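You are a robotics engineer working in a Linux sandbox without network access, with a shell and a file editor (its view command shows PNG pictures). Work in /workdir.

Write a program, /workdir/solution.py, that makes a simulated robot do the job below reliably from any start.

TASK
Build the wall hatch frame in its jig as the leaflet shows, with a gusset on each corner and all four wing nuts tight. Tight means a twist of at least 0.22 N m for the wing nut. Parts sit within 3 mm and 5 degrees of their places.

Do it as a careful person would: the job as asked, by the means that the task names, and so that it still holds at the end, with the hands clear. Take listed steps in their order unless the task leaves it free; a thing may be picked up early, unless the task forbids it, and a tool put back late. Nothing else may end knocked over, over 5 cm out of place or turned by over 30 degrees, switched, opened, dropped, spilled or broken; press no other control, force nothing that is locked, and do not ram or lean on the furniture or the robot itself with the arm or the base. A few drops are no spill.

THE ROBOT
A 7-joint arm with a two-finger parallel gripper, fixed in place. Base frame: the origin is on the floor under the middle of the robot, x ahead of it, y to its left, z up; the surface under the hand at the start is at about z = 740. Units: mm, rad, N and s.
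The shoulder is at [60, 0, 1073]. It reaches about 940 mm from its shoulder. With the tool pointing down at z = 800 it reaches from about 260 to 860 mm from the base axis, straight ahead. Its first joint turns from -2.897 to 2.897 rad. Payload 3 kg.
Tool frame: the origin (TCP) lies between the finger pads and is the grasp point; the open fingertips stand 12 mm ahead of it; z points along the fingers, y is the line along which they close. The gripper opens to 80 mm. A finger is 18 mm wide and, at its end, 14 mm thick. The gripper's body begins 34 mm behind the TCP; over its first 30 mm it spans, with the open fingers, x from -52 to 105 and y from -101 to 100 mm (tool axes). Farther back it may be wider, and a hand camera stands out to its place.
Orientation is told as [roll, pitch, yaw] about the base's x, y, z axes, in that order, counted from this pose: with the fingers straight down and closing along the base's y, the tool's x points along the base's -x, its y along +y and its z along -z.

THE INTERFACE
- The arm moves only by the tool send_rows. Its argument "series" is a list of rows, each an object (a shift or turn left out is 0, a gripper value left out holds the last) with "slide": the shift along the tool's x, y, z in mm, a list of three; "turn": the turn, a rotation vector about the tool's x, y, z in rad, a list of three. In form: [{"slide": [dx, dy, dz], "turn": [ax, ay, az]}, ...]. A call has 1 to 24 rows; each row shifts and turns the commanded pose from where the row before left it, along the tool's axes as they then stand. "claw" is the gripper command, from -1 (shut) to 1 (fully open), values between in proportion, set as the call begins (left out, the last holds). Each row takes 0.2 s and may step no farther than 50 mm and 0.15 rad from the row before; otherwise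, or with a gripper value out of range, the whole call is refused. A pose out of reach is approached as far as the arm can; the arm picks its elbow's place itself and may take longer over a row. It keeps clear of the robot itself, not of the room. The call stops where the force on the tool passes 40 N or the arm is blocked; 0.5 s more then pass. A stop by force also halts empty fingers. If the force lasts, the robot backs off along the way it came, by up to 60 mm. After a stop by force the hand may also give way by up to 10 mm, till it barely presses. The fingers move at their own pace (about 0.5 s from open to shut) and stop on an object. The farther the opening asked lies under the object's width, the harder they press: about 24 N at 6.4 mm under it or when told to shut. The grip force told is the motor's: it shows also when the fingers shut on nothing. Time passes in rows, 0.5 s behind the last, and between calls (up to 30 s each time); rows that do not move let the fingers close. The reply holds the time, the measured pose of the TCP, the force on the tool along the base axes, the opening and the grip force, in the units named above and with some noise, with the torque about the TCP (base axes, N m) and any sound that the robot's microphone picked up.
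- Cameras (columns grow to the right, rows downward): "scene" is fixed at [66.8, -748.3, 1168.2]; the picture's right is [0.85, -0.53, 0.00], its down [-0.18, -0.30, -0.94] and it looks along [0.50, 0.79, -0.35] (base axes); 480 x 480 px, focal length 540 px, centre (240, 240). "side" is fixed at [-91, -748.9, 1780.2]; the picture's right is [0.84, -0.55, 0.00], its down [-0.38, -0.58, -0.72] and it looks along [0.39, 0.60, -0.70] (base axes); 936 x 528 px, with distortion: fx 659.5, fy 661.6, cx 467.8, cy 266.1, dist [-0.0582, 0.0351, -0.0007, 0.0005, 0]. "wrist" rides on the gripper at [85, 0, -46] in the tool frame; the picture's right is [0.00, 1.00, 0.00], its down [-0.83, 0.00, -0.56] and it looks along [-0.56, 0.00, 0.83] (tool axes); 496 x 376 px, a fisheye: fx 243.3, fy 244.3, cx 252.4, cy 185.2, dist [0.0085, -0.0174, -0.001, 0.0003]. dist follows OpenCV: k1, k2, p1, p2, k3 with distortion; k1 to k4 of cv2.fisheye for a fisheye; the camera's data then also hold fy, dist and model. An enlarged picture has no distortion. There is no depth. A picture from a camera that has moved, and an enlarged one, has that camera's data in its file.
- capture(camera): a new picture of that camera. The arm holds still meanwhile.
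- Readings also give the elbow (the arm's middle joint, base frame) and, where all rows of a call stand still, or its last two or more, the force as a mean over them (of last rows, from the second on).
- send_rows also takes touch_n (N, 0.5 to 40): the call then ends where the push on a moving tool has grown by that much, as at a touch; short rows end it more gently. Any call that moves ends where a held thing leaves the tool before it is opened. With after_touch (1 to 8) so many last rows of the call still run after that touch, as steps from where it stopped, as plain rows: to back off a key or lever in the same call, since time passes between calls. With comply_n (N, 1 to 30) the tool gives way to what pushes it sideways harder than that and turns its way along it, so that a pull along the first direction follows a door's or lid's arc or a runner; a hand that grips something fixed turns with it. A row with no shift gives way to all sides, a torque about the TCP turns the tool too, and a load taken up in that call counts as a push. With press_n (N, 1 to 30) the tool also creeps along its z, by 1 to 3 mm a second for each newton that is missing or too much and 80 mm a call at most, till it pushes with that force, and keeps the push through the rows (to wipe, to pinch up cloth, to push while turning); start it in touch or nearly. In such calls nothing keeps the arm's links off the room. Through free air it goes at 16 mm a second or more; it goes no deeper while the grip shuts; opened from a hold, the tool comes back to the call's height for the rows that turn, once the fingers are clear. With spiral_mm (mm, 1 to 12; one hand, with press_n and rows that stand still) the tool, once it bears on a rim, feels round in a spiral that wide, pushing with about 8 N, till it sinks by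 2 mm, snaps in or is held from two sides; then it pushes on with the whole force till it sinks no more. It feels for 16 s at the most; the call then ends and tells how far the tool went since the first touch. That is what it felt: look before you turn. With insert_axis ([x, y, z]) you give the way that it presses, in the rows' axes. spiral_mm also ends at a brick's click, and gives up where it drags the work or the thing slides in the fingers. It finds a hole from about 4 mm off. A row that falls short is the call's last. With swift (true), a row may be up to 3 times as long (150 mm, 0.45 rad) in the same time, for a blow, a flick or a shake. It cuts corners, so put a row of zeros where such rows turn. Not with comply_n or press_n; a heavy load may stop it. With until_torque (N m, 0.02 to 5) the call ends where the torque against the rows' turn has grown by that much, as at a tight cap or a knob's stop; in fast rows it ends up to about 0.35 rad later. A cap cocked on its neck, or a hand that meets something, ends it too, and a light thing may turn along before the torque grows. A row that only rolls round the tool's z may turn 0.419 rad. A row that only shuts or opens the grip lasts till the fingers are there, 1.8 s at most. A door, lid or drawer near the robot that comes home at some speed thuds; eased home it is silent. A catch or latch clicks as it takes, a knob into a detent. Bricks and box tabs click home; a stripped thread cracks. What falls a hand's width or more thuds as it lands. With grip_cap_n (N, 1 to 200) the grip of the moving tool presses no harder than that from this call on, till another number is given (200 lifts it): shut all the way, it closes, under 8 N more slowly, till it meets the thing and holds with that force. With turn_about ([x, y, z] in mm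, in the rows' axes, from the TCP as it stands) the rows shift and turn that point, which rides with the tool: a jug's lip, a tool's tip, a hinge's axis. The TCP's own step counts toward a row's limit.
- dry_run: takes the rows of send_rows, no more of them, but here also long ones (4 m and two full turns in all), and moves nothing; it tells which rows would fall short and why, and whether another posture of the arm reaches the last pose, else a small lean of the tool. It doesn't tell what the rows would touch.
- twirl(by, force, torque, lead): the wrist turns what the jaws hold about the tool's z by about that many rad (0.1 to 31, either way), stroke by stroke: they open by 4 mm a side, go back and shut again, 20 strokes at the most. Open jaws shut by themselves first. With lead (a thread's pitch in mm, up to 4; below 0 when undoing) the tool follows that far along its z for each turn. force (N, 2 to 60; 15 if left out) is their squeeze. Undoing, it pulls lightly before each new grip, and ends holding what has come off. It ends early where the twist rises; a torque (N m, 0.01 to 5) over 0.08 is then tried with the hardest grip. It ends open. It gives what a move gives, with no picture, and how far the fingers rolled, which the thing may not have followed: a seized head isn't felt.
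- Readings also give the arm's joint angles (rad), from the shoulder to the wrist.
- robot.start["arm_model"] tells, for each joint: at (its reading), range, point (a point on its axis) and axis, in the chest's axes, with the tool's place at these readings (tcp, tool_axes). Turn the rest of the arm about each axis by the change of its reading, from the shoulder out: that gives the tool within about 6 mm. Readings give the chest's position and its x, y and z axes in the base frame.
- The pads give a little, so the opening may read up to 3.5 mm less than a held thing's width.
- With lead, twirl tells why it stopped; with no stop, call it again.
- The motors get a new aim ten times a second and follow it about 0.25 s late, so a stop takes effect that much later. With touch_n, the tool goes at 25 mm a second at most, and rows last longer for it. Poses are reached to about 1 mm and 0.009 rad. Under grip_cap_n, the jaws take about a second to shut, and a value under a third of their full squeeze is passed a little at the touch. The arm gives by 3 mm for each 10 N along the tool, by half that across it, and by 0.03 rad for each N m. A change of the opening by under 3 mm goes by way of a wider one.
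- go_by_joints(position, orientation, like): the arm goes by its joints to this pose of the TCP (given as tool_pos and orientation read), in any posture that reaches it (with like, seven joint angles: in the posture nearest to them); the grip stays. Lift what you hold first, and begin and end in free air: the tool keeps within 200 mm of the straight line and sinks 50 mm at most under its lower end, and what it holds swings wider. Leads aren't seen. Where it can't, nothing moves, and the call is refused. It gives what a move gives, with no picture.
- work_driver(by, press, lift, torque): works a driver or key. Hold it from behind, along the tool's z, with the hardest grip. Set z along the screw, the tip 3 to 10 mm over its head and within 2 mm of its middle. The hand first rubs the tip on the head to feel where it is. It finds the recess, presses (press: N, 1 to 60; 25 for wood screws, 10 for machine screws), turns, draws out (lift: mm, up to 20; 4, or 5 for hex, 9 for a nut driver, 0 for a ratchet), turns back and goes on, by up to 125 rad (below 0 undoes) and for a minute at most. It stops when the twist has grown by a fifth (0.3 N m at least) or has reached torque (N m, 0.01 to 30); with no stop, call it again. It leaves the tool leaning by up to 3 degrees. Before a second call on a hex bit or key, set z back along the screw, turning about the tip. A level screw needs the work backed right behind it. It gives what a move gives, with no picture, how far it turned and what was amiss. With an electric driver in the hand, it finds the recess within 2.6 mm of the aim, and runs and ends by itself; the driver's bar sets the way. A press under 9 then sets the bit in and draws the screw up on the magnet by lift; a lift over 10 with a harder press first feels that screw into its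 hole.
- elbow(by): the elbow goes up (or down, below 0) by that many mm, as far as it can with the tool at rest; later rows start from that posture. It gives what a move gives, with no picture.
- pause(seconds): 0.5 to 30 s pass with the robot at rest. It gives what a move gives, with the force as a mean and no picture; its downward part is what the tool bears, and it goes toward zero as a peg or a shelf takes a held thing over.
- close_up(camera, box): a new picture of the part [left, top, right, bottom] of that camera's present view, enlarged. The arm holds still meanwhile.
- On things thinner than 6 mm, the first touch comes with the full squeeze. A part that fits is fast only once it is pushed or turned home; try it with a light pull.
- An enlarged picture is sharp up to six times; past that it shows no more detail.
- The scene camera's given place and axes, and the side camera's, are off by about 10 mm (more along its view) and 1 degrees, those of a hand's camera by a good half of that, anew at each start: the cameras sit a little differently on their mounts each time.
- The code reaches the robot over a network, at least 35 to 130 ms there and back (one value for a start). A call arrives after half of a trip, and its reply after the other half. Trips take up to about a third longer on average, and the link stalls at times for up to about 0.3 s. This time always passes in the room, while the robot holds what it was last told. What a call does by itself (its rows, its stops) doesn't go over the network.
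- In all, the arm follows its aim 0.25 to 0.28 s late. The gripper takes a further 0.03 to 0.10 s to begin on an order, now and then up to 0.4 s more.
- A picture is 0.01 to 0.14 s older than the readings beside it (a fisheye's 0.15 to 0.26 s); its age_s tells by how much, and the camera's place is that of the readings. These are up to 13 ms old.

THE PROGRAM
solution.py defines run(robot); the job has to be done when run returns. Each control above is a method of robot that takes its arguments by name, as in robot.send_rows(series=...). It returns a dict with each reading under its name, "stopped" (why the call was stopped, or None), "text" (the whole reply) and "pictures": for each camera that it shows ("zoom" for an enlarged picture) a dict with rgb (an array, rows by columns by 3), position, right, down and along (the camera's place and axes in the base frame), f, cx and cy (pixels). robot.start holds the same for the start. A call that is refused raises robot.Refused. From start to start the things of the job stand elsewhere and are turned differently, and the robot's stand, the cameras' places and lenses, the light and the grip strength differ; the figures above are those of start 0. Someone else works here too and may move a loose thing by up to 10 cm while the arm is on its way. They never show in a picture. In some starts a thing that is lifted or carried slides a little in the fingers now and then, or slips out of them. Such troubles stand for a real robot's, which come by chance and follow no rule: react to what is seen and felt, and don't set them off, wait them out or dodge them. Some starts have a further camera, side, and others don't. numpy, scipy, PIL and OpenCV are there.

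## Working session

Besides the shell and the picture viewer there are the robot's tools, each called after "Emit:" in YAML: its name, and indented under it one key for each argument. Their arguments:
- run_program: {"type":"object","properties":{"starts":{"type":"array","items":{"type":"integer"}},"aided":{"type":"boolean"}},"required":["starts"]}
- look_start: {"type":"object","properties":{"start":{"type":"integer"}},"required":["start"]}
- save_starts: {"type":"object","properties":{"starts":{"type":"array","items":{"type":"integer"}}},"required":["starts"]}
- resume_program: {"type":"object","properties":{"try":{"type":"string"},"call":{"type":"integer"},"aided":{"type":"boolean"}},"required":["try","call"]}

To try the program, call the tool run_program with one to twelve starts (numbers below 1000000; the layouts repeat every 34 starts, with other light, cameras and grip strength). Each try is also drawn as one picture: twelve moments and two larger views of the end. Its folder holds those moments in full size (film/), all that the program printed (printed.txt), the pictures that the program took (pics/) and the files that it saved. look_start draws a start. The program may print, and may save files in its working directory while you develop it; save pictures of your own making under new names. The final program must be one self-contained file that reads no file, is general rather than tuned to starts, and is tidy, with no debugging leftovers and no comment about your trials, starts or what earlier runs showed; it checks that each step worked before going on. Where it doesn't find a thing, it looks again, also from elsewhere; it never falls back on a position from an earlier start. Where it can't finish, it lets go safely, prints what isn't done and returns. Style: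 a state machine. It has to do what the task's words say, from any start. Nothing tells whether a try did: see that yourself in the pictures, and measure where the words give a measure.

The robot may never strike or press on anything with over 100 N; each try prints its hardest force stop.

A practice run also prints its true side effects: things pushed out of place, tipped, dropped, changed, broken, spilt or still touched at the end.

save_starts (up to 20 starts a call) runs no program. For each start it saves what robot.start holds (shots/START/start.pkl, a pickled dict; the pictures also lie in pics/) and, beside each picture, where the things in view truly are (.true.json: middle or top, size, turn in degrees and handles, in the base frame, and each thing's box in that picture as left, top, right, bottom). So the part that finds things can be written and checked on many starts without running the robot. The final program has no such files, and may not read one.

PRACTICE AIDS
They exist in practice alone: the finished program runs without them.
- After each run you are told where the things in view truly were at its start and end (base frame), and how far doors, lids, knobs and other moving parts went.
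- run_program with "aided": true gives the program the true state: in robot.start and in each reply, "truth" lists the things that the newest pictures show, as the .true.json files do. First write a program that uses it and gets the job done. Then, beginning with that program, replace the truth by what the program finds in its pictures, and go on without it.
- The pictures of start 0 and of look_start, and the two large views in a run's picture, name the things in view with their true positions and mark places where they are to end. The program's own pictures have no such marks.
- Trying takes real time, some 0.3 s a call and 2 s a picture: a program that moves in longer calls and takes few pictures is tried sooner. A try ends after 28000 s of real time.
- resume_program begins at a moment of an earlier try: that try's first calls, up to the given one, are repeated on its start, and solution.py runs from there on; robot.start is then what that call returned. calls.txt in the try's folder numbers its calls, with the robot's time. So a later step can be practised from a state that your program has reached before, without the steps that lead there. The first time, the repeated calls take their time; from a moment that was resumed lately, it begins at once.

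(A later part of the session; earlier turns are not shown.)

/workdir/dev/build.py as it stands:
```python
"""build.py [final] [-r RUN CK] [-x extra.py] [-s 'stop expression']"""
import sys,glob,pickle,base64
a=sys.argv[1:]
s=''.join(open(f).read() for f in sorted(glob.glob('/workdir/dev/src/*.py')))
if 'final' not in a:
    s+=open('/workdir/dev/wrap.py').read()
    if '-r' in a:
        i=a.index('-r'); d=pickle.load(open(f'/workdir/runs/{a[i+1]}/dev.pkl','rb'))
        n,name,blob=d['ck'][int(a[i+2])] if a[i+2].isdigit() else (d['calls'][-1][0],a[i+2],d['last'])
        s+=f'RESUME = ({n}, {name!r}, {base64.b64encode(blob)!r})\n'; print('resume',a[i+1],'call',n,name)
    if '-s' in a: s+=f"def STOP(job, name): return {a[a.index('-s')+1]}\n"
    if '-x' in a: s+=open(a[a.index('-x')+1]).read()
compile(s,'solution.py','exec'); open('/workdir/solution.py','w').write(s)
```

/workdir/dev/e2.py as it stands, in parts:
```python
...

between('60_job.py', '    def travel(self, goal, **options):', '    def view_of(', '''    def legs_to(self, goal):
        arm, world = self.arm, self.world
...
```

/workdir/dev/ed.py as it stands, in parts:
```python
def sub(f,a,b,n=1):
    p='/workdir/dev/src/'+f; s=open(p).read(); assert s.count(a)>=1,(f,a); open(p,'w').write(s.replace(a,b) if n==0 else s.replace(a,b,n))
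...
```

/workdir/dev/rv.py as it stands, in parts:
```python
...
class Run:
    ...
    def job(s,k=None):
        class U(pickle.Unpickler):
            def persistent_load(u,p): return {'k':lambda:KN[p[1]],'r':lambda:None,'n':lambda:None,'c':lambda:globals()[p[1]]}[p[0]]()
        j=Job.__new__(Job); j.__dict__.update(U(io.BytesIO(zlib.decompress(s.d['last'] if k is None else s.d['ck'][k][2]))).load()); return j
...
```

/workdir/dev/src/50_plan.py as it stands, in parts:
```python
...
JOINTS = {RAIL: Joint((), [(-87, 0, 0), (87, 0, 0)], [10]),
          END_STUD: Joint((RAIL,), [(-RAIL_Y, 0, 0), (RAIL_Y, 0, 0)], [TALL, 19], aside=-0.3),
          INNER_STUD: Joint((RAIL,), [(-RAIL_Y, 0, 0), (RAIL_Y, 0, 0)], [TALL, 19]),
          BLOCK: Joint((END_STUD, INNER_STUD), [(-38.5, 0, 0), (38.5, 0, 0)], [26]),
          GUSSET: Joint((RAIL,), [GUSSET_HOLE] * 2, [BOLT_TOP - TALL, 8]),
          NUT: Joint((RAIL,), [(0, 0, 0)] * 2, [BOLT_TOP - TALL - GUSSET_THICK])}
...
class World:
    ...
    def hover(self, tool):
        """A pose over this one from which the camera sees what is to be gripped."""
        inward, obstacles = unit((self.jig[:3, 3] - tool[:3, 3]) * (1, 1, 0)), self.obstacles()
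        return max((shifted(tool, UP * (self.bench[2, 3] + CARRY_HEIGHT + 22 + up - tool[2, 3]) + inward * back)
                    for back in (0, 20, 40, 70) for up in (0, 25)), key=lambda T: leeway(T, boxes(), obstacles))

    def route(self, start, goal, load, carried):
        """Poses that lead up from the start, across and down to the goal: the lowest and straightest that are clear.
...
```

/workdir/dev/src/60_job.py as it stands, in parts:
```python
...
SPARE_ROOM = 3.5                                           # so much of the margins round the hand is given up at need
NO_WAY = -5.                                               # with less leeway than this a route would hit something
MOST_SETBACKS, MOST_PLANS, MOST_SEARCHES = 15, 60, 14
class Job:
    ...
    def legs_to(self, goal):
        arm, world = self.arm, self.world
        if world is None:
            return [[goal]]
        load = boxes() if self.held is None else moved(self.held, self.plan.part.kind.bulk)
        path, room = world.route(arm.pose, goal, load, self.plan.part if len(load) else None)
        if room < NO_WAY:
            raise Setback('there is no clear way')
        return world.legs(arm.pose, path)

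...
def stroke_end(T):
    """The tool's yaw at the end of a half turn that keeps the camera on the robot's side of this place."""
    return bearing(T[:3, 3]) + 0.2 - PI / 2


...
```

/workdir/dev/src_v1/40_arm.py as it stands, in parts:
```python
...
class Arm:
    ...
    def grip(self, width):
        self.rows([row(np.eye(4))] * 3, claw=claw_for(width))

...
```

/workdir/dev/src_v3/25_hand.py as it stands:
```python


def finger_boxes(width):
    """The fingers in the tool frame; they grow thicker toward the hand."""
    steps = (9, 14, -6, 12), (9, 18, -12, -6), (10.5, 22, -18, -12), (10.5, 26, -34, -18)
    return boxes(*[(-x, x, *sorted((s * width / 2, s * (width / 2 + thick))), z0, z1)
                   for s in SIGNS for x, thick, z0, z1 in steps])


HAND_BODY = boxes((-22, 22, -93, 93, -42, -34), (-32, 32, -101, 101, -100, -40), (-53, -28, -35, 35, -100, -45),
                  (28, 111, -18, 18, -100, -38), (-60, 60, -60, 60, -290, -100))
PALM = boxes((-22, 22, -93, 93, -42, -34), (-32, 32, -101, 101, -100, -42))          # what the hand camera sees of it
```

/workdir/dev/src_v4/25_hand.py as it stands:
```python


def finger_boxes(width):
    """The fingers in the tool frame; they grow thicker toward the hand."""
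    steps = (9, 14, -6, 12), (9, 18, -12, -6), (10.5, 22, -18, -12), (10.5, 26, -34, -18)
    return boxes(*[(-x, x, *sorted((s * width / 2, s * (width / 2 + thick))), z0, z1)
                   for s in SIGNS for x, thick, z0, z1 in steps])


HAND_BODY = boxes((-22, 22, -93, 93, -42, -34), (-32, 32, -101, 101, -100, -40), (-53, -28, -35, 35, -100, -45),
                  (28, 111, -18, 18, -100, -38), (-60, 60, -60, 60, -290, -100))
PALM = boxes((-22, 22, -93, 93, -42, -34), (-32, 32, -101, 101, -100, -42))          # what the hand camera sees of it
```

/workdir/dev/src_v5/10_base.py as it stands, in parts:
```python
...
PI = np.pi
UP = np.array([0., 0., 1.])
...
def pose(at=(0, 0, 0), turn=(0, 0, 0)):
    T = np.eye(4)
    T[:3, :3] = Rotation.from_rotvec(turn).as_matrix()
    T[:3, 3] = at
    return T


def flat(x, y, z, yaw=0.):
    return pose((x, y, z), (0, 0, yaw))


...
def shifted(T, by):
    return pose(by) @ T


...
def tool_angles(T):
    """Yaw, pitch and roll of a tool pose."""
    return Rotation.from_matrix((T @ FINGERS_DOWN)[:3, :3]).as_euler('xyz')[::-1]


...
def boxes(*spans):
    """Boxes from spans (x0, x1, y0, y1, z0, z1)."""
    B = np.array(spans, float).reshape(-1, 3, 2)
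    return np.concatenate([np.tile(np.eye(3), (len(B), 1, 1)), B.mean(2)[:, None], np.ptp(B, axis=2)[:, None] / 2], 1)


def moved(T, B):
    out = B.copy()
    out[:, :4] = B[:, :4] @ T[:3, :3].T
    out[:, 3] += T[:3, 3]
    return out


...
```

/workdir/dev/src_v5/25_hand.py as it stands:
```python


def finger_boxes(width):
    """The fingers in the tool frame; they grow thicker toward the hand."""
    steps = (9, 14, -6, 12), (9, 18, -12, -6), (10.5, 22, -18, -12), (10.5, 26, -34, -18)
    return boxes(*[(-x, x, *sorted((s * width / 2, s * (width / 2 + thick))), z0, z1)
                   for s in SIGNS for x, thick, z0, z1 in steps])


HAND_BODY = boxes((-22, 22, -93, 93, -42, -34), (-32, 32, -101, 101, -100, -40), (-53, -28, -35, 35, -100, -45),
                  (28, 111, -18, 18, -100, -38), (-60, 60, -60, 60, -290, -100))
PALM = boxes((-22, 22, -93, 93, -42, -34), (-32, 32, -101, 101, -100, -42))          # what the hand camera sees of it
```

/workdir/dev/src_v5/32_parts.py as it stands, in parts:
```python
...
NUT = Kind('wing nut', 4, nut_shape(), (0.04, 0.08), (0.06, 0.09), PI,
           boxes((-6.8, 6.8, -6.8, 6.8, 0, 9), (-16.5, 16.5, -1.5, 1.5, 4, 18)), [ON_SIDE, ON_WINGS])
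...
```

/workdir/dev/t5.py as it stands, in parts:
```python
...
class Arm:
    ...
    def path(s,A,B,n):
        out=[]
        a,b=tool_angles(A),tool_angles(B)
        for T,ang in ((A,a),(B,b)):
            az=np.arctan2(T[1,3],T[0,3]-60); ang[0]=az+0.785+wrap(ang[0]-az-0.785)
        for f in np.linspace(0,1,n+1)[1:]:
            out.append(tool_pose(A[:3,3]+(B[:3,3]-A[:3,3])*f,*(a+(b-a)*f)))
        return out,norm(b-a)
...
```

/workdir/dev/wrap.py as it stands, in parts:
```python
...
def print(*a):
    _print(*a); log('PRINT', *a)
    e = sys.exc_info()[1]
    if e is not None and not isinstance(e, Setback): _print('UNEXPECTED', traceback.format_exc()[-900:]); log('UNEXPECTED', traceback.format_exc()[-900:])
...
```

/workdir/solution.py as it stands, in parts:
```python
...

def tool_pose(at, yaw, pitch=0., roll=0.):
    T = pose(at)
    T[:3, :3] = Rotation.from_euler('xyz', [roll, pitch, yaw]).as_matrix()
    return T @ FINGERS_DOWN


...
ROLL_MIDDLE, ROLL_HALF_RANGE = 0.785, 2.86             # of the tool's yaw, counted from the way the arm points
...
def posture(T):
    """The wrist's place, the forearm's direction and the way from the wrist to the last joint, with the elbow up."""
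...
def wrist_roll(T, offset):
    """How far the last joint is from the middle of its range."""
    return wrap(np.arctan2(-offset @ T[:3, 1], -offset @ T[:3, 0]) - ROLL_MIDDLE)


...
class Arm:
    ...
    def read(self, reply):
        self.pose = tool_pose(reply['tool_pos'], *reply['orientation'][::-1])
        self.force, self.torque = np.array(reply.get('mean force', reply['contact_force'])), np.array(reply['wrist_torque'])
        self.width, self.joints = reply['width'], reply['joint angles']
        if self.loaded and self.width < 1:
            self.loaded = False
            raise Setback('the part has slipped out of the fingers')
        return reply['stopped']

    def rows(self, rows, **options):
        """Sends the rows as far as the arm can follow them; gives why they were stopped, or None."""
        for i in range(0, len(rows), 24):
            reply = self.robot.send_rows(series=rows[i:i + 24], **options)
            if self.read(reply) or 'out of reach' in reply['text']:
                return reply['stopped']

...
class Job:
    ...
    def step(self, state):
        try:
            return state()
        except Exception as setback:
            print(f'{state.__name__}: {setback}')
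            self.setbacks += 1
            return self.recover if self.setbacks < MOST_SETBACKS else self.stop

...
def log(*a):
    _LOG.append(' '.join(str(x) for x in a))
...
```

```bash
cd /workdir/dev; export OMP_NUM_THREADS=1 OPENBLAS_NUM_THREADS=1; cat > q5.py <<'E'
from rv import *
import os
for d in sys.argv[1:]:
  run=os.path.basename(d); R=Run(run); out=[]; t0=time.time(); ck=R.d['ck']; slow=0; cnt=0
  for i,(n,name,_) in enumerate(ck):
    if name not in('approach','bring','search','inspect','finish'): continue
    j=R.job(i); w=j.world; plan=j.plan; J=inv(j.jig); start=j.arm.pose
    if name=='approach': todo=[(start,w.hover(plan.part.pose@plan.grip.tool),boxes(),None)]
    elif name=='bring':
        g=plan.goal
        if plan.slot and plan.part.kind is NUT: g=g@flat(0,0,0,stroke_end(g)+PI-tool_angles(g@inv(j.held))[0])
        todo=[(start,shifted(g@inv(j.held),UP*((JOINTS[plan.part.kind].rims[0] if plan.slot else 14)+8)),moved(j.held,plan.part.kind.bulk),plan.part)]
    else:
        end=ck[i+1][0] if i+1<len(ck) else 1e9; ts=[start]+[v['tool'] for v in R.d['views'] if n<v['n']<=end]
        todo=[(a,b,boxes(),None) for a,b in zip(ts,ts[1:])][:9]
    for a in todo:
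        t=time.time(); path,room=w.route(*a); slow=max(slow,time.time()-t); cnt+=1
        if room<-0.01: out.append(f'{i}{name[:3]} {room:.1f}')
  print(run,cnt,out,f'{time.time()-t0:.0f}s max {slow:.1f}',flush=True)
E
(timeout 170 python3 q5.py ../runs/039* > o1.txt 2>&1 &  timeout 170 python3 q5.py ../runs/029* > o2.txt 2>&1; wait); cat o1.txt o2.txt
```

```text
039_start25 135 [] 1s max 0.0
039_start26 92 [] 1s max 0.0
039_start27 67 [] 1s max 0.0
039_start28 86 [] 1s max 0.0
039_start29 79 [] 1s max 0.0
039_start30 201 [] 4s max 1.6
039_start31 67 [] 1s max 0.2
039_start32 63 [] 1s max 0.0
039_start33 65 [] 1s max 0.0
029_start17 76 [] 1s max 0.0
029_start18 79 [] 1s max 0.0
029_start19 78 [] 1s max 0.0
029_start20 79 [] 1s max 0.0
029_start21 85 ['84bri -17.8'] 1s max 0.1
029_start22 65 [] 1s max 0.0
029_start23 117 [] 1s max 0.1
029_start24 67 [] 1s max 0.1
```

```bash
cd /workdir/dev; export OMP_NUM_THREADS=1 OPENBLAS_NUM_THREADS=1; cat > e3.py <<'E'
from ed import *
sub('60_job.py', "NO_WAY = -5. ", "NO_WAY = -3. ")
sub('60_job.py', "        if room < NO_WAY:\n", "        if room < NO_WAY and norm((goal - arm.pose)[:2, 3]) > 80:\n")
E
python3 e3.py; sed -n 80,200p src/10_base.py; cat src/20_shapes.py src/32_parts.py
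```

```text
        w = weight / (1 + ((r + J @ x) / scale) ** 2)
        x = -np.linalg.solve(J.T @ (J * w[:, None]) + np.diag(prior), J.T @ (w * r) + prior * offset)
    return x


# ---------------------------------------------------------------- boxes: rows are three axes, centre, half sizes

def boxes(*spans):
    """Boxes from spans (x0, x1, y0, y1, z0, z1)."""
    B = np.array(spans, float).reshape(-1, 3, 2)
    return np.concatenate([np.tile(np.eye(3), (len(B), 1, 1)), B.mean(2)[:, None], np.ptp(B, axis=2)[:, None] / 2], 1)


def moved(T, B):
    out = B.copy()
    out[:, :4] = B[:, :4] @ T[:3, :3].T
    out[:, 3] += T[:3, 3]
    return out


def corners(B):
    signs = np.array(list(itertools.product(SIGNS, repeat=3)))
    return (B[:, None, 3] + (signs * B[:, None, 4]) @ B[:, :3]).reshape(-1, 3)


def gap(A, B, far=40.):
    """Least distance between two sets of boxes by separating axes, up to `far`; below zero they overlap."""
    apart = A[:, None, 3] - B[None, :, 3]
    near = (abs(np.einsum('abj,bij->abi', apart, B[:, :3])) - B[None, :, 4]).max(2) - norm(A[:, None, 4], axis=2) < far
    i, j = np.nonzero(near)
    if not len(i):
        return far
    a, b = A[i], B[j]
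    cross = np.cross(a[:, :3, None], b[:, None, :3] + 1e-6 * np.array([1, 2, 3])).reshape(-1, 9, 3)
    axes = np.concatenate([a[:, :3], b[:, :3], unit(cross)], 1)
    spans = sum(abs(axes @ c[:, :3].transpose(0, 2, 1)) @ c[:, 4, :, None] for c in (a, b))
    return min(far, (abs(axes @ apart[i, j, :, None]) - spans).max(1).min())


def hidden(B, eye, points):
    """Which of the points the boxes hide from the eye."""
    if not len(B) or not len(points):
        return np.zeros(len(points), bool)
    length = norm(eye - points, axis=1, keepdims=True)
    axes = B[:, :3].reshape(-1, 3).T
    way = ((eye - points) / length @ axes).reshape(len(points), -1, 3)
    way[abs(way) < 1e-9] = 1e-9
    middle = ((B[:, :3] @ B[:, 3, :, None])[..., 0] - (points @ axes).reshape(way.shape)) / way
    half = B[:, 4] / abs(way)
    return (np.minimum((middle + half).min(2), length) - np.maximum((middle - half).max(2), 1.5) > 0.6).any(1)


# ---------------------------------------------------------------- shapes

class Shape:
    """A thing's edges as sample points (place, direction, the two faces' normals, rounding, convex or not),
    its upright round posts, and boxes that fill it."""

    def __init__(self, pitch=4.):
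        self.pitch = pitch
        self.edges = np.zeros((0, 14))
        self.posts = []
        self.solid = boxes()

    def edge(self, a, b, face1, face2, rounding=0., convex=True):
        length = norm(b - a)
        n = min(30, max(2, round(length / self.pitch)))
        margin = min(1.5 / length, 0.2)
        rows = [np.r_[a + (b - a) * f, (b - a) / length, face1, face2, rounding, convex]
                for f in margin + (1 - 2 * margin) * (np.arange(n) + .5) / n]
        self.edges = np.vstack([self.edges, rows])

    def ring(self, x, y, z, radius, facing=1, n=12, hole=True):
        for t in np.arange(n) * 2 * PI / n:
            c, s = np.cos(t), np.sin(t)
            row = np.r_[x + radius * c, y + radius * s, z, -s, c, 0, UP * facing, UP * facing if hole else (c, s, 0), 0, 1]
            self.edges = np.vstack([self.edges, row])
        return self

    def post(self, x, y, radius, z0, z1, n=8):
        self.posts.append((x, y, radius, z0, z1))
        return self.ring(x, y, z1, radius, n=n, hole=False)

    def prism(self, outline, through, rounding=0.2):
        """A convex outline swept along the vector `through`."""
        outline, through = np.array(outline, float), np.array(through, float)
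        ends = np.roll(outline, -1, 0)
        sides = unit(np.cross(ends - outline, through))
        sides *= np.sign(sides[0] @ (outline[0] - outline.mean(0)))
        for a, b, side, before in zip(outline, ends, sides, np.roll(sides, 1, 0)):
            self.edge(a, b, -unit(through), side, rounding)
            self.edge(a + through, b + through, unit(through), side, rounding)
            if side @ before < 0.8 and norm(through) > 5:
                self.edge(a, a + through, side, before, rounding)
        return self

    def block(self, span, cuts=(), rounding=0.8):
        """A box with boxes cut out of it."""
        B = np.array([span, *cuts], float).reshape(-1, 3, 2)
        grid = [np.unique(B[:, k]) for k in range(3)]
        middles = np.stack(np.meshgrid(*[(g[1:] + g[:-1]) / 2 for g in grid], indexing='ij'), -1)
        full = np.ones(middles.shape[:3], bool)
        for cut in B[1:]:
            full &= ~((middles > cut[:, 0]) & (middles < cut[:, 1])).all(-1)
        for j, k in np.ndindex(full.shape[1:]):
            for filled, i0, i1 in runs(full[:, j, k]):
                if filled:
                    self.fill((*grid[0][[i0, i1]], *grid[1][j:j + 2], *grid[2][k:k + 2]))
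        E = np.eye(3)
        for w in range(3):
            u, v = (w + 1) % 3, (w + 2) % 3
            cells = np.pad(full, 1).transpose(w, u, v)[1:-1]
            for i, j in np.ndindex(len(grid[u]), len(grid[v])):
                for around, m0, m1 in runs(map(tuple, cells[:, i:i + 2, j:j + 2].reshape(-1, 4))):
                    if sum(around) in (1, 3):
                        convex = sum(around) == 1
                        a, b = divmod(around.index(convex), 2)
                        base, out = E[u] * grid[u][i] + E[v] * grid[v][j], 1 if convex else -1
                        self.edge(base + E[w] * grid[w][m0], base + E[w] * grid[w][m1], E[u] * (1 - 2 * a) * out,
                                  E[v] * (1 - 2 * b) * out, rounding * convex, convex)
        return self

    def fill(self, *spans):
        self.solid = np.vstack([self.solid, boxes(*spans)])
        return self

    def outline(self, eye):
        """Points and directions of the edges that face the eye, and which of them are silhouettes."""
        P, along, face1, face2, rounding, convex = np.split(self.edges, [3, 6, 9, 12, 13], 1)
        sight = unit(eye - P)
        facing = np.sort([(sight * face1).sum(1), (sight * face2).sum(1)], 0)
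        shown = np.where(convex[:, 0] > 0, facing[1], facing[0]) > 0.1
        rim, between = facing[0] <= 0, face1 + face2
        grazing = unit(np.cross(along, sight))
        grazing *= np.sign((grazing * between).sum(1, keepdims=True))
        P = P + rounding * (np.where(rim[:, None], grazing, unit(between)) - between)
        found = [np.c_[P, along, rim][shown]]
        for x, y, radius, z0, z1 in self.posts:
            side = radius * unit(np.array([y - eye[1], eye[0] - x, 0]))
            found += [[np.r_[s * side + (x, y, z), UP, 1] for s in SIGNS for z in np.arange(z0 + 1, z1, 2.5)]]
        found = np.vstack(found)
        found = found[~hidden(self.solid, eye, found[:, :3])]
        return found[:, :3], found[:, 3:6], found[:, 6] > 0


def runs(values):
    """Each run of equal values, with its first index and the one past its last."""
    start = 0
    for value, group in itertools.groupby(values):
        end = start + len(list(group))
        yield value, start, end
        start = end


PLATE, HALF, TALL = 12., 9.5, 38.            # the plate's thickness; half width and height of the frame's timber
RAIL_Y, END_X, INNER_X, GROOVE_Y, DOWEL_X = 90.5, 130.5, 43.5, 33.9, 104.5
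BOLT_TOP, GUSSET_THICK = 57., 12.
GUSSET_HOLE = np.array([-15.5, -15.5, 0.])
CLEATS = np.array([(a * x, b * y, dx, dy) for a in SIGNS for b in SIGNS
                   for x, y, dx, dy in ((87, 74.5, 16, 6), (87, 106.5, 16, 6), (147.5, 90.5, 7, 12))])


def jig_shape():
    """Its origin is the middle of the plate's top."""
    shape = Shape(6).block((-160, 160, -120, 120, -PLATE, 0), rounding=0.5)
    for x, y, dx, dy in CLEATS:
        shape.block((x - dx, x + dx, y - dy, y + dy, 0, 10), rounding=1.8)
    return shape


def rail_shape():
    shape = Shape().block((-140, 140, -HALF, HALF, 0, TALL),
                          [(s * x - 10, s * x + 10, -HALF, HALF, 19, TALL) for s in SIGNS for x in (INNER_X, 130)])
    for s in SIGNS:
        shape.post(s * END_X, 0, 2.9, 21, BOLT_TOP).post(s * DOWEL_X, 0, 4, TALL, 46)
    return shape


def stud_shape(grooves, holes=()):
    """Grooves are given as their x and the side they are on."""
    shape = Shape().block((-100, 100, -HALF, HALF, 0, TALL),
                          [(s * 90 - 10, s * 90 + 10, -HALF, HALF, 0, 19) for s in SIGNS]
                          + [(x - 10, x + 10, *sorted((side * 4.5, side * HALF)), 12, TALL) for x, side in grooves])
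    for x in holes:
        shape.ring(x, 0, TALL, 3.9).ring(x, 0, 19, 3.9, -1)
    return shape


def gusset_shape():
    outline = (-25, -25), (24.5, -25), (24.5, 2), (2, 24.5), (-25, 24.5)
    shape = Shape().prism([(x, y, 0) for x, y in outline], UP * GUSSET_THICK)
    for x, y, radius in (*GUSSET_HOLE[:2], 3.8), (10.5, -15.5, 4.7), (-15.5, 10.5, 4.7):
        shape.ring(x, y, GUSSET_THICK, radius).ring(x, y, 0, radius, -1)
    return shape.fill((-24.5, 24, -24.5, 2, 0, 12), (-24.5, 2, -24.5, 24, 0, 12), (0, 13, 0, 13, 0, 12))


def nut_shape():
    shape = Shape(2.5).post(0, 0, 6.8, 0, 9, 24).ring(0, 0, 0, 6.8, -1, 24, hole=False)
    shape.ring(0, 0, 9, 3.4, n=20).ring(0, 0, 0, 3.4, -1, 20)
    for s in SIGNS:
        wing = (6.5, 4), (10, 5), (16, 11.5), (16.5, 15), (14.5, 18), (9.5, 18), (5, 9)
        shape.prism([(s * x, -1.5, z) for x, z in wing], (0, 3, 0))
        shape.fill((*sorted((s * 8.5, s * 15)), -1.3, 1.3, 10, 17))
    return shape.fill((-5, 5, -4.5, 4.5, 0, 8.5))


# ---------------------------------------------------------------- the parts, and how to find them

class Kind:
    """A kind of part.  Its tint is log red/green and log green/blue, less those of the plate.  The first box
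    of its bulk is its body; `falls` are the rolls about its length at which it can lie toppled."""

    def __init__(self, name, count, shape, tint, spread, period, bulk, falls=()):
        self.name, self.count, self.shape, self.period, self.bulk, self.falls = name, count, shape, period, bulk, falls
        self.tint, self.spread = np.float32(tint), np.float32(spread)
        self.inside = corners(shape.solid * np.array([1, 1, 1, 1, 0.5])[:, None])
        self.radius = norm(shape.edges[:, :2], axis=1).max()
        self.body = corners(bulk[:1])

    def rest(self, roll):
        """Its pose when it lies on the level along x, rolled so far, with its underside turned toward -y."""
        T = pose(turn=(-abs(roll), 0, 0)) @ flat(0, 0, 0, PI * (roll > 0))
        P = carry(T, self.body)
        return shifted(T, (0, -P[:, 1].mean(), -P[:, 2].min())) if roll else np.eye(4)

    def nearest_rest(self, T):
        rolls = [s * roll for roll in (0, *self.falls) for s in SIGNS]
        return self.rest(min(rolls, key=lambda roll: abs(roll - roll_of(T))))

    def section(self, rest):
        """The width and height of its body at such a rest."""
        return np.ptp(carry(rest, self.body), axis=0)[1:]


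BAR = (-100, 100, -HALF, HALF, 0, TALL)
ON_SIDE, ON_OTHER_SIDE, ON_TOP, ON_WINGS = -PI / 2, PI / 2, PI, -2.1
RAIL = Kind('rail', 2, rail_shape(), (0.11, 0.31), (0.07, 0.12), PI,
            boxes((-140, 140, -HALF, HALF, 0, TALL), *[(s * x - 4, s * x + 4, -4, 4, 0, z) for s in SIGNS
                                                      for x, z in ((END_X, BOLT_TOP), (DOWEL_X, 46))]), [ON_SIDE])
END_STUD = Kind('end stud', 2, stud_shape([(-GROOVE_Y, 1), (GROOVE_Y, 1)], (-RAIL_Y, RAIL_Y)),
                (0.35, 0.54), (0.13, 0.15), 2 * PI, boxes(BAR), [ON_SIDE, ON_OTHER_SIDE, ON_TOP])
INNER_STUD = Kind('inner stud', 2, stud_shape([(-GROOVE_Y, 1), (GROOVE_Y, 1), (0, -1)]),
                  (0.10, 0.29), (0.07, 0.12), 2 * PI, boxes(BAR), [ON_SIDE, ON_OTHER_SIDE, ON_TOP])
BLOCK = Kind('block', 5, Shape().block((-38.5, 38.5, -HALF, HALF, 0, 26)), (0.62, 0.31), (0.17, 0.15), PI,
             boxes((-38.5, 38.5, -HALF, HALF, 0, 26)), [ON_SIDE])
GUSSET = Kind('gusset', 4, gusset_shape(), (0.24, 0.26), (0.08, 0.12), 2 * PI, gusset_shape().solid)
NUT = Kind('wing nut', 4, nut_shape(), (0.04, 0.08), (0.06, 0.09), PI,
           boxes((-6.8, 6.8, -6.8, 6.8, 0, 9), (-16.5, 16.5, -1.5, 1.5, 4, 18)), [ON_SIDE, ON_WINGS])
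KINDS = RAIL, END_STUD, INNER_STUD, BLOCK, GUSSET, NUT            # in the leaflet's order
TURNED_OVER = {BLOCK: pose(26 * UP, (PI, 0, 0)), GUSSET: pose(GUSSET_THICK * UP, PI * unit(np.array([1, 1, 0])))}     # look the same
LEAFLET_LEAN = pose(turn=(-0.463, 0, 0))
LEAFLET = Kind('leaflet', 1, Shape(12).prism(carry(LEAFLET_LEAN, [(-210, 0, 0), (210, 0, 0), (210, 0, 297), (-210, 0, 297)]),
                                             (0, 1, 0), 0).fill((-210, 210, 0, 8, -1, 1)),
               (0.02, 0.04), (0.06, 0.1), 2 * PI, moved(LEAFLET_LEAN, boxes((-213, 213, -1, 30, 0, 300))))


def tint_of(colours):
    return np.log(colours) @ np.float32([[1, 0], [-1, 1], [0, -1]])


def likeness(kind, tints):
    return np.exp(-np.square((tints - kind.tint) / kind.spread).sum(-1))


def tint_share(kind, T, views, others, white):
    """How much of the part, if it is at T, shows its colour."""
    P, shares = carry(T, kind.inside), [np.zeros(1)]
    for view in views:
        shown = view.shows(P) & ~hidden(others, view.eye, P)
        shares.append(likeness(kind, tint_of(view.sample(view.pixels(P[None]))[0]) - white)[shown])
    return np.concatenate(shares).mean()


def plan_maps(kind, views, points, white):
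    """The views laid over each other on a level grid: its edges by doubled direction, and where the colour fits."""
    total, weights = np.zeros((*points.shape[:2], 3), np.float32), 0.05
    for view in views:
        colours = view.sample(view.pixels(points))
        weight = view.shows(points) * np.square(unit(view.eye - points)[..., 2:3].clip(0))[..., 0] ** 2
        dy, dx = np.gradient(np.log(colours), axis=(0, 1))
        edges = np.stack([(dx * dx - dy * dy).sum(2), (2 * dx * dy).sum(2)], -1)
        edges /= (dx * dx + dy * dy).sum(2, keepdims=True) + 0.004
        total += weight[..., None] * np.dstack([edges, likeness(kind, tint_of(colours) - white)])
        weights = weights + weight
    return (total / weights[..., None]).astype(np.float32)


def plan_template(kind, T, level, cell):
    """What plan_maps should show, at that level, of a part at T."""
    n = int(kind.radius / cell) + 6
    P, along, _ = kind.shape.outline(carry(inv(T), UP * 1e4))
    P, along = carry(T, P), along @ T[:3, :3].T
    keep = (abs(P[:, 2] - level) < 2.1) & (abs(along[:, 2]) < 0.2)
    (i, j), doubled = np.round(P[keep, :2] / cell).astype(int).T + n, 2 * np.arctan2(along[keep, 0], -along[keep, 1])
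    template = np.zeros((2 * n + 1, 2 * n + 1, 3), np.float32)
    np.add.at(template[..., :2], (j, i), np.c_[np.cos(doubled), np.sin(doubled)] / len(i))
    face = np.zeros(template.shape[:2], np.uint8)
    for box in moved(T, kind.shape.solid):
        points = corners(box[None])
        if points[:, 2].min() < level:
            cv2.fillConvexPoly(face, cv2.convexHull(np.round((points[:, :2] / cell + n) * 4).astype(np.int32)), 1, shift=2)
    around = cv2.dilate(face, np.ones((9, 9), np.uint8)) - cv2.dilate(face, np.ones((3, 3), np.uint8))
    template[..., 2] = 0.5 * (face / face.sum() - around / around.sum())
    return template


def candidates(kind, rest, views, frame, span, white, yaws=None):
    """Poses of a part that rests as `rest` on the frame's level, within its span (x0, x1, y0, y1): the likeliest first."""
    upright = rest[2, 2] > 0.9
    by_hub = kind is NUT and upright                    # a nut is told by its round hub, and its turn found after
    level = 8.5 if kind is NUT else carry(rest, corners(kind.shape.solid))[:, 2].max()
    cell, margin = 1. if kind is NUT else 2., kind.radius + 12
    xs, ys = np.arange(span[0] - margin, span[1] + margin, cell), np.arange(span[2] - margin, span[3] + margin, cell)
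    maps = plan_maps(kind, views, carry(frame, np.stack(np.meshgrid(xs, ys, [level]), -1)[:, :, 0]), white)
    if yaws is None:
        period = kind.period if upright else 2 * PI
        yaws = np.linspace(0, period, int(period * kind.radius / 3.5), endpoint=False)
    best, best_yaw = -9., 0.
    for yaw in yaws[:1] if by_hub else yaws:
        template = plan_template(kind, flat(0, 0, 0, yaw) @ rest, level, cell)
        score = cv2.matchTemplate(maps, template, cv2.TM_CCORR)
        best, best_yaw = np.maximum(best, score), np.where(score > best, yaw, best_yaw)
    rows, columns = np.nonzero(best == cv2.dilate(best, np.ones((9, 9), np.uint8)))
    n = len(template) // 2
    for j, i in sorted(zip(rows, columns), key=lambda at: -best[at]):
        T = frame @ flat(xs[i + n], ys[j + n], 0, best_yaw[j, i]) @ rest
        if by_hub:
            T = max((T @ flat(0, 0, 0, yaw) for yaw in yaws), key=lambda T: fit(kind.shape, T, views, reaches=[1.5])[1])
        yield T


def rate(kind, T, views, others, white, **options):
    """The pose fitted to the views, and its merit: the share of edges that fit, less if the colour is wrong."""
    T, share = fit(kind.shape, T, views, others, **options)
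    return T, share * min(1, tint_share(kind, T, views, others, white) / 0.25)


def plate_tint(views, jig):
    P = carry(jig, np.stack(np.meshgrid(*[np.arange(-60, 61, 20)] * 2, [0]), -1).reshape(-1, 3))
    return np.median(np.vstack([tint_of(view.sample(view.pixels(P[None]))[0])[view.shows(P)] for view in views]), 0)


def find_leaflet(views, bench, white):
    found = []
    for T in islice(candidates(LEAFLET, np.eye(4), views, bench, (-300, 300, 125, 350), white, np.arange(-0.5, 0.5, 0.015)), 3):
        found += [fit(LEAFLET.shape, T @ flat(dx, 0, 0), views, reaches=(8, 5, 3, 2)) for dx in (-12, 0, 12)]
    return max(found, key=lambda f: f[1])
```

```bash
cd /workdir/dev; cat src/30_vision.py; sed -n 12,60p src/25_hand.py; ./lg.sh 039_start29 | awk '/^31: /{p=1} p' | cut -c1-170 | head -16; ./lg.sh 039_start26 | awk '/^183: /{p=1} p' | cut -c1-170 | head -14
```

```text
# ---------------------------------------------------------------- pictures

class View:
    """An undistorted picture of the hand camera, which sits at `mount` on the tool."""

    def __init__(self, picture, tool, width, mount):
        self.focal, self.centre = picture['f'], np.array([picture['cx'], picture['cy']]) - 0.5
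        self.image = cv2.GaussianBlur(picture['rgb'].astype(np.float32) + 12, (0, 0), 0.7)
        self.tool, self.width = tool, width
        self.set_mount(mount)

    def set_mount(self, mount):
        self.pose = self.tool @ mount
        self.eye = self.pose[:3, 3]
        self.free = np.ones(self.image.shape[:2], np.uint8)
        for box in moved(self.tool, np.vstack([finger_boxes(self.width), PALM])):
            cv2.fillConvexPoly(self.free, cv2.convexHull(self.pixels(corners(box[None])).astype(np.int32)), 0)
        self.free = cv2.erode(self.free, np.ones((7, 7), np.uint8), borderValue=0)

    def without(self, things):
        """This view, blind to the edges of these shapes at these poses."""
        view = copy.copy(self)
        view.free = self.free.copy()
        for shape, T in things:
            P, along, _ = shape.outline(carry(inv(T), self.eye))
            ends = carry(T, np.stack([P - shape.pitch * along, P + shape.pitch * along], 1))
            cv2.polylines(view.free, np.round(self.pixels(ends)).astype(np.int32), False, 0, 5)
        return view

    def depth(self, points):
        return (points - self.eye) @ self.pose[:3, 2]

    def pixels(self, points):
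        local = (points - self.eye) @ self.pose[:3, :3]
        return (local[..., :2] / np.maximum(local[..., 2:], 1) * self.focal + self.centre).astype(np.float32)

    def rays(self, pixels):
        return unit(np.c_[(pixels - self.centre) / self.focal, np.ones(len(pixels))] @ self.pose[:3, :3].T)

    def on_level(self, pixels, z):
        rays = self.rays(pixels)
        return self.eye + rays * (z - self.eye[2]) / np.minimum(rays[:, 2:], -0.01)

    def sample(self, pixels):
        return cv2.remap(self.image, pixels.astype(np.float32), None, cv2.INTER_LINEAR, borderMode=cv2.BORDER_REPLICATE)

    def shows(self, points):
        at = np.clip(np.round(self.pixels(points)), 0, np.array(self.free.shape[::-1]) - 1).astype(int)
        return self.free[at[..., 1], at[..., 0]] > 0

    def match(self, shape, T, reach, others, rims_only=False):
        """Looks up to `reach` to both sides of each visible edge point of the shape for an edge in the picture.
        Gives the points, the normals of the sight planes, the points' distances from the edges, and weights."""
        P, along, rim = shape.outline(carry(inv(T), self.eye))
        P, along = carry(T, P), along @ T[:3, :3].T
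        normal = np.cross(along, unit(P - self.eye))
        keep = self.shows(P) & (norm(normal, axis=1) > 0.3) & (rim | (not rims_only))
        keep[keep] = ~hidden(others, self.eye, P[keep])
        P, along, normal = P[keep], along[keep], unit(normal[keep])
        if not len(P):
            return P, normal, np.zeros(0), np.zeros(0)
        pixel = np.median(self.depth(P)) / self.focal
        reach = max(reach, 1.5 * pixel)
        offsets = np.arange(-np.ceil(2 * reach / pixel) - 2, np.ceil(2 * reach / pixel) + 2.5) * pixel / 2
        across = P[:, None] + normal[:, None] * offsets[:, None]
        profile = sum(self.sample(self.pixels(across + k * pixel * along[:, None])) for k in (-1, 0, 1))
        slope = norm(profile[:, 2:] - profile[:, :-2], axis=2) / profile.mean((1, 2))[:, None]
        left, middle, right, offsets = slope[:, :-2], slope[:, 1:-1], slope[:, 2:], offsets[2:-2]
        merit = np.where((middle >= left) & (middle > right), middle * np.exp(-(offsets / reach) ** 2), 0)
        best = np.arange(len(P)), merit.argmax(1)
        a, b, c = left[best], middle[best], right[best]
        at = offsets[best[1]] + np.clip(0.5 * (a - c) / np.minimum(a - 2 * b + c, -1e-6), -1, 1) * pixel / 2
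        return P, normal, -at, np.minimum(b / 0.15, 1) * (merit[best] > 0.025)


def twist_rows(points, normals, frame):
    """How the points move along their normals per shift and turn of the frame."""
    return np.c_[normals @ frame[:3, :3], np.cross(points - frame[:3, 3], normals) @ frame[:3, :3]]


ON_LEVEL = np.array([20, 20, 0.01, 1e-5, 1e-5, 0.5])      # how free a fit is in each shift and turn
ANY_WAY = np.array([20, 20, 20, 0.5, 0.5, 0.5])


def fit(shape, T, views, others=boxes(), freedom=ON_LEVEL, axes=np.eye(4), reaches=(4, 3, 2, 1.2, 0.8), strict=False):
    """Moves the pose T till the shape's edges lie on those of the views.  Gives the pose and the share that do;
    if strict, the edges of the worst direction count as much as all together, and few edges count little."""
    total = np.zeros(6)
    middle = shape.edges[:, :3].mean(0)
    views = [view for view in views if view.shows(carry(T, shape.edges[:, :3])).any()]
    for reach in reaches:
        found = [view.match(shape, T, reach, others) for view in views]
        if sum(len(f[0]) for f in found) < 15:
            return T, 0.
        P, normal, distance, weight = (np.concatenate(column) for column in zip(*found))
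        frame = shifted(axes, carry(T, middle) - axes[:3, 3])
        J = twist_rows(P, normal, frame)
        x = robust_step(J, distance, weight, max(0.2, reach / 4), freedom, total)
        total += x
        T = frame @ pose(x[:3], x[3:]) @ inv(frame) @ T
    pixel = np.concatenate([view.depth(f[0]) / view.focal for view, f in zip(views, found)])
    fits = np.sqrt(weight) * np.exp(-((distance + J @ x) / np.hypot(0.6, 0.6 * pixel)) ** 2)
    if not strict:
        return T, fits.mean()
    facing = np.cos(np.arctan2(normal[:, 1], normal[:, 0]) - np.arange(8)[:, None] * PI / 8) ** 6
    return T, np.sqrt(fits.sum() / (len(fits) + 30) * np.min(facing @ fits / (facing.sum(1) + 5)))


# ---------------------------------------------------------------- the jig, and the hand camera's true place

JIG = jig_shape()
TABLE_Z = 740.


def told_mount(picture, tool):
    u, _, vt = np.linalg.svd(np.stack([picture[k] for k in ('right', 'down', 'along')], 1))
    camera = pose(picture['position'])
    camera[:3, :3] = u @ vt
    return inv(tool) @ camera


def yellowness(colours):
    return np.log(colours) @ np.float32([0.5, 0.5, -1])


def spot_jig(picture, cell=5., n=44):
    """The jig's rough pose in any camera's picture, from its blue plate and yellow cleats, and how well they match."""
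    axis = np.arange(-1000, 1000, cell)
    points = np.stack(np.meshgrid(axis, axis, [TABLE_Z + PLATE + 5]), -1)[:, :, 0]
    local = (points - picture['position']) @ np.stack([picture[k] for k in ('right', 'down', 'along')], 1)
    off_axis = np.arctan2(norm(local[..., :2], axis=2), local[..., 2])
    spread = off_axis if picture.get('model') == 'fisheye' else np.tan(np.minimum(off_axis, 1.5))
    pixels = unit(local[..., :2]) * spread[..., None] * picture['f'] + (picture['cx'], picture['cy'])
    shown = ((pixels > 1) & (pixels < np.array(picture['rgb'].shape[1::-1]) - 2)).all(2) & (off_axis < 1.05)
    plan = cv2.remap(yellowness(picture['rgb'] + np.float32(12)), pixels.astype(np.float32), None, cv2.INTER_LINEAR)
    plan[~shown] = np.median(plan[shown]) if shown.any() else 0
    plan += np.random.default_rng(0).normal(0, 0.02, plan.shape)
    patch = np.stack(np.meshgrid(*[np.arange(-n, n + 1) * cell] * 2, [0]), -1)[:, :, 0]
    best = flat(600, 0, TABLE_Z + PLATE), 0.
    for yaw in np.radians(np.arange(0, 180, 3)):
        local = carry(flat(0, 0, 0, -yaw), patch)[..., :2]
        template = -0.45 * (abs(local) < (160, 120)).all(-1)
        template[(abs(local[:, :, None] - CLEATS[:, :2]) < CLEATS[:, 2:] + 1).all(-1).any(-1)] = 0.6
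        template = cv2.GaussianBlur(template.astype(np.float32), (0, 0), 1)
        _, score, _, (i, j) = cv2.minMaxLoc(cv2.matchTemplate(plan, template, cv2.TM_CCOEFF_NORMED))
        x, y = axis[i + n], axis[j + n]
        if score > best[1] and 300 < np.hypot(x, y) < 900:
            best = flat(x, y, TABLE_Z + PLATE, yaw - PI * (y * np.cos(yaw) < x * np.sin(yaw))), score
    return best


def jig_guesses(pictures):
    """Rough poses of the jig, first those on which most cameras agree."""
    found = [spot_jig(picture) for picture in pictures]
    support = [score + sum(s for U, s in found if norm((U - T)[:3, 3]) < 90) for T, score in found]
    return [found[i][0] for i in np.argsort(support)[::-1] if support[i] > 0.9]


def find_cleats(view):
    """Yellow spots of the view that form the pattern of the jig's cleats: the jig's pose, the cleats' places
    in it and the spots' pixels.  None if there are too few."""
    yellow = yellowness(view.image)
    yellow -= cv2.morphologyEx(yellow, cv2.MORPH_OPEN, np.ones((45, 45), np.uint8))
    _, _, stats, pixels = cv2.connectedComponentsWithStats(((yellow > 0.7) * view.free).astype(np.uint8))
    spots = view.on_level(pixels, TABLE_Z + PLATE + 7)
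    area = stats[:, 4] * (view.depth(spots) / view.focal) ** 2
    keep = (area > 150) & (area < 1000) & (stats[:, 4] > 8)
    pixels, spots, cleats = pixels[keep], spots[keep, :2] @ [1, 1j], CLEATS[:, :2] @ [1, 1j]
    best, most = None, 6.
    for (a, b), (c, d) in itertools.product(itertools.combinations(spots, 2), itertools.permutations(cleats, 2)):
        turn = (b - a) / (d - c)
        if abs(d - c) > 140 and abs(abs(turn) - 1) < 0.1:
            middle = a - turn * c
            miss = abs((middle + turn * cleats)[:, None] - spots)
            count = np.exp(-(miss.min(1) / 8) ** 2).sum()
            if count > most and (1j * turn / middle).real > 0:
                seen = miss.min(1) < 8
                most, best = count, (flat(middle.real, middle.imag, TABLE_Z + PLATE, np.angle(turn)),
                                     np.c_[CLEATS[seen, :2], np.full(seen.sum(), 7.)], pixels[miss.argmin(1)[seen]])
    return best


def calibrate(views, jig, mount):
    """From views of the jig from several places and turns of the hand: the jig's pose, the camera's mount, and
    how well the two fit."""
    freedom = np.array([30, 30, 0.01, 1e-5, 1e-5, 0.3, 30, 30, 30, 0.1, 0.1, 0.1])
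    cleats = [find_cleats(view) for view in views]
    if not any(cleats):
        return jig, mount, 0.
    for reach in (None, None, None, 3, 2, 1.5, 1, 0.8):
        rows = []
        for view, seen in zip(views, cleats):
            if reach:
                P, normal, distance, weight = view.match(JIG, jig, reach, boxes(), rims_only=True)
            elif seen:
                P = np.tile(carry(jig, seen[1]), (2, 1))
                normal = np.vstack([unit(np.cross(view.rays(seen[2]), view.pose[:3, k])) for k in (0, 1)])
                distance, weight = ((P - view.eye) * normal).sum(1), np.ones(len(P))
            else:
                continue
            rows.append(np.c_[twist_rows(P, normal, jig), -twist_rows(P, normal, view.pose), distance, weight])
        rows = np.vstack(rows)
        x = robust_step(rows[:, :12], rows[:, 12], rows[:, 13], max(0.2, reach / 4) if reach else 4, freedom)
        jig, mount = jig @ pose(x[:3], x[3:6]), mount @ pose(x[6:9], x[9:])
        for view in views:
            view.set_mount(mount)
    return jig, mount, np.mean(abs(rows[:, 12]) < 0.5)
PALM = boxes((-22, 22, -93, 93, -42, -34), (-32, 32, -101, 101, -100, -42))          # what the hand camera sees of it
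31: approach @96 end stud [-418.1 104.2 -12.0] -> [-330.0 100.0 -12.0] PARK grip [-1.3 .0 33.0] w19 [.00 .03 -.55 -.61 .00] open 54 cost 6.4
 97 claw=0.36 [-342.8 77.7 87.8] o[.002 -.410 -2.490] F[.1 .2 -.5] M[.03 -.02 .00] w54.5 
 98 claw=0.36 [-418.7 101.6 88.8] o[-.002 -.552 -2.819] F[.2 .3 .3] M[.05 -.02 -.02] w54.5 
 99 go_by_joints position=[189.6, 774.6, 840.8] orientation=[-0.0020000000000000018, -0.5519999999999998, 2.678] like=[np.float64(1.308750735648302), 1.019, 0, 1.154, 0, 
 fit end stud view 100 0.78 moved [-1.24 .41 .00] [-.000 .000 .001] at [-419.14 103.50 -12.00] 0.929
32: grasp @100 
 101 touch_n=4 [-420.6 103.2 45.9] o[-.002 -.551 -2.819] F[.1 .0 -.4] M[.01 .00 .02] w54.5 
 102 touch_n=4 [-419.6 102.1 18.6] o[.003 -.559 -2.822] F[-.1 .0 .1] M[-.03 .01 -.01] w54.5 
 103 [-419.7 102.1 20.7] o[.003 -.559 -2.822] F[-.2 .3 .3] M[.02 .01 -.01] w54.5 
 104 claw=-1 [-419.6 102.6 20.7] o[.000 -.551 -2.813] F[-.1 -.1 .5] M[.00 .00 .01] w21.1 
 105 claw=0.36 [-419.6 102.6 20.7] o[.000 -.551 -2.813] F[.0 -.0 .2] M[-.02 -.02 .01] w54.1 
PRINT grasp: the fingers did not get the end stud as meant
33: recover @105 
 106 [-419.6 102.6 20.7] o[.000 -.551 -2.813] F[-.1 -.1 .2] M[-.01 -.02 .00] w54.1 
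 107 [-419.3 99.6 71.5] o[.000 -.551 -2.813] F[.0 .3 .1] M[-.02 .01 -.01] w54.1 
34: search @107 
183: approach @533 wing nut [65.7 145.7 -12.0] -> [-130.5 -90.5 50.0] fit grip [.0 .0 14.5] w14 [.00 .00 .00 -.30 .00] open 37 cost 7.5
 534 claw=-0.074 [65.4 145.4 87.2] o[.000 .004 1.561] F[-.2 .1 .2] M[-.04 -.01 .01] w36.9 
 fit wing nut view 535 0.75 moved [.25 .35 -.00] [-.000 .000 -.011] at [65.26 145.85 -12.00] 1.848
184: grasp @535 
 536 touch_n=4 [65.6 145.9 23.3] o[-.004 -.003 1.552] F[.2 -.4 -.0] M[.01 .03 -.01] w36.9 
 537 [65.0 146.6 21.8] o[.009 -.002 1.543] F[-.4 .1 .1] M[.02 .01 -.01] w36.9 
 538 touch_n=4 [66.2 145.1 2.6] o[-.004 -.004 1.549] F[.4 -.0 -.1] M[.00 -.01 -.03] w36.9 
 539 claw=-1 [64.9 145.4 2.3] o[-.004 -.004 1.549] F[.0 .1 -.0] M[.01 .00 -.01] w12.1 
 hand 0.00 moved [.00 -.00 .00] [-.000 -.000 -.000] view 540
 541 claw=-0.074 [64.9 145.4 2.3] o[-.004 -.004 1.549] F[-.0 .1 -.1] M[.00 -.01 .03] w37.2 
PRINT grasp: the fingers did not get the wing nut as meant
185: recover @541 
 542 [64.9 145.4 2.3] o[-.004 -.002 1.549] F[.2 .0 -.1] M[.01 -.01 .03] w37.2 
 543 [65.1 145.6 51.5] o[-.004 -.002 1.549] F[.5 -.2 .1] M[.01 -.01 .00] w37.2 
```

```bash
cd /workdir/dev; export OMP_NUM_THREADS=1 OPENBLAS_NUM_THREADS=1; cat > q6.py <<'E'
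from rv import *
class Fake:
    class Refused(Exception): pass
    def __init__(s,T,w,short=0): s.T=T; s.w=w; s.n=0; s.short=short; s.log=[]
    def reply(s,text=''):
        q7=-ROLL_MIDDLE-wrist_roll(s.T,posture(s.T)[2])
        return {'tool_pos':s.T[:3,3].tolist(),'orientation':tool_angles(s.T)[::-1].tolist(),'contact_force':[0,0,0],'wrist_torque':[0,0,0],'width':s.w,'joint angles':[0,0,.3,1,0,1,-3.6 if text else q7],'stopped':None,'text':text}
    def send_rows(s,series,**k):
        s.log.append(len(series)); assert len(series)<=24
        for i,r in enumerate(series):
            assert norm(r.get('slide',[0]))<=50 and (norm(r['turn'])<=.15 or 'slide' not in r),r
            s.T=s.T@pose(r.get('slide',(0,0,0)),r['turn'])
            if s.short and i==5: s.short-=1; return s.reply('out of reach')
        return s.reply()
    def go_by_joints(s,**k): s.log.append(np.round(k['like'],2).tolist()); return s.reply()
R=Run('039_start30')
for ck,short in ((96,0),(98,0),(98,1),(98,2)):
    j=R.job(ck); j.arm.robot=f=Fake(j.arm.pose,j.arm.width,short); j.rate_from_here=lambda p:1
    print(ck,short,j.step(getattr(j,R.d['ck'][ck][1])).__name__,f.log,(inv(j.jig)@f.T)[:3,3].round(0))
j=R.job(95); t=time.time(); print(j.step(j.choose).__name__,time.time()-t,(inv(j.jig)@j.plan.goal)[:3,3].round(0),j.plan.grip.manner,j.plan.cost)
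E
python3 q6.py; python3 build.py final; python3 chk.py; wc ../solution.py; awk 'length>135' ../solution.py | wc -l; grep -n "print(" ../solution.py; rm -rf src_v5; cp -r src src_v5
```

```text
96 0 grasp [16] [300. 268.  88.]
98 0 set_down [24, 24, 12] [-330.   98.   35.]
98 1 set_down [24, 6, [0.43, 0.0, 0.0, 1.0, 0.0, 1.0, -3.63], 24, 1] [-330.   98.   35.]
98 2 set_down [24, 6, [0.43, 0.0, 0.0, 1.0, 0.0, 1.0, -3.63], 24, 1] [-330.   98.   35.]
approach 2.0124423503875732 [240. 130. -12.] [0.   0.   0.75 0.   0.  ] 6.659956177004689
undefined set()
attrs set()
unused set()
 1765 11468 89159 ../solution.py
2
1346:            print(f'{state.__name__}: {setback}')
1450:        print('The jig is not in sight.')
1498:            print(f'No {kind.name} can be got at.')
1704:            print('One wing nut does not get tight.')
1755:                print(f'Not done: {left} x {kind.name}.')
```

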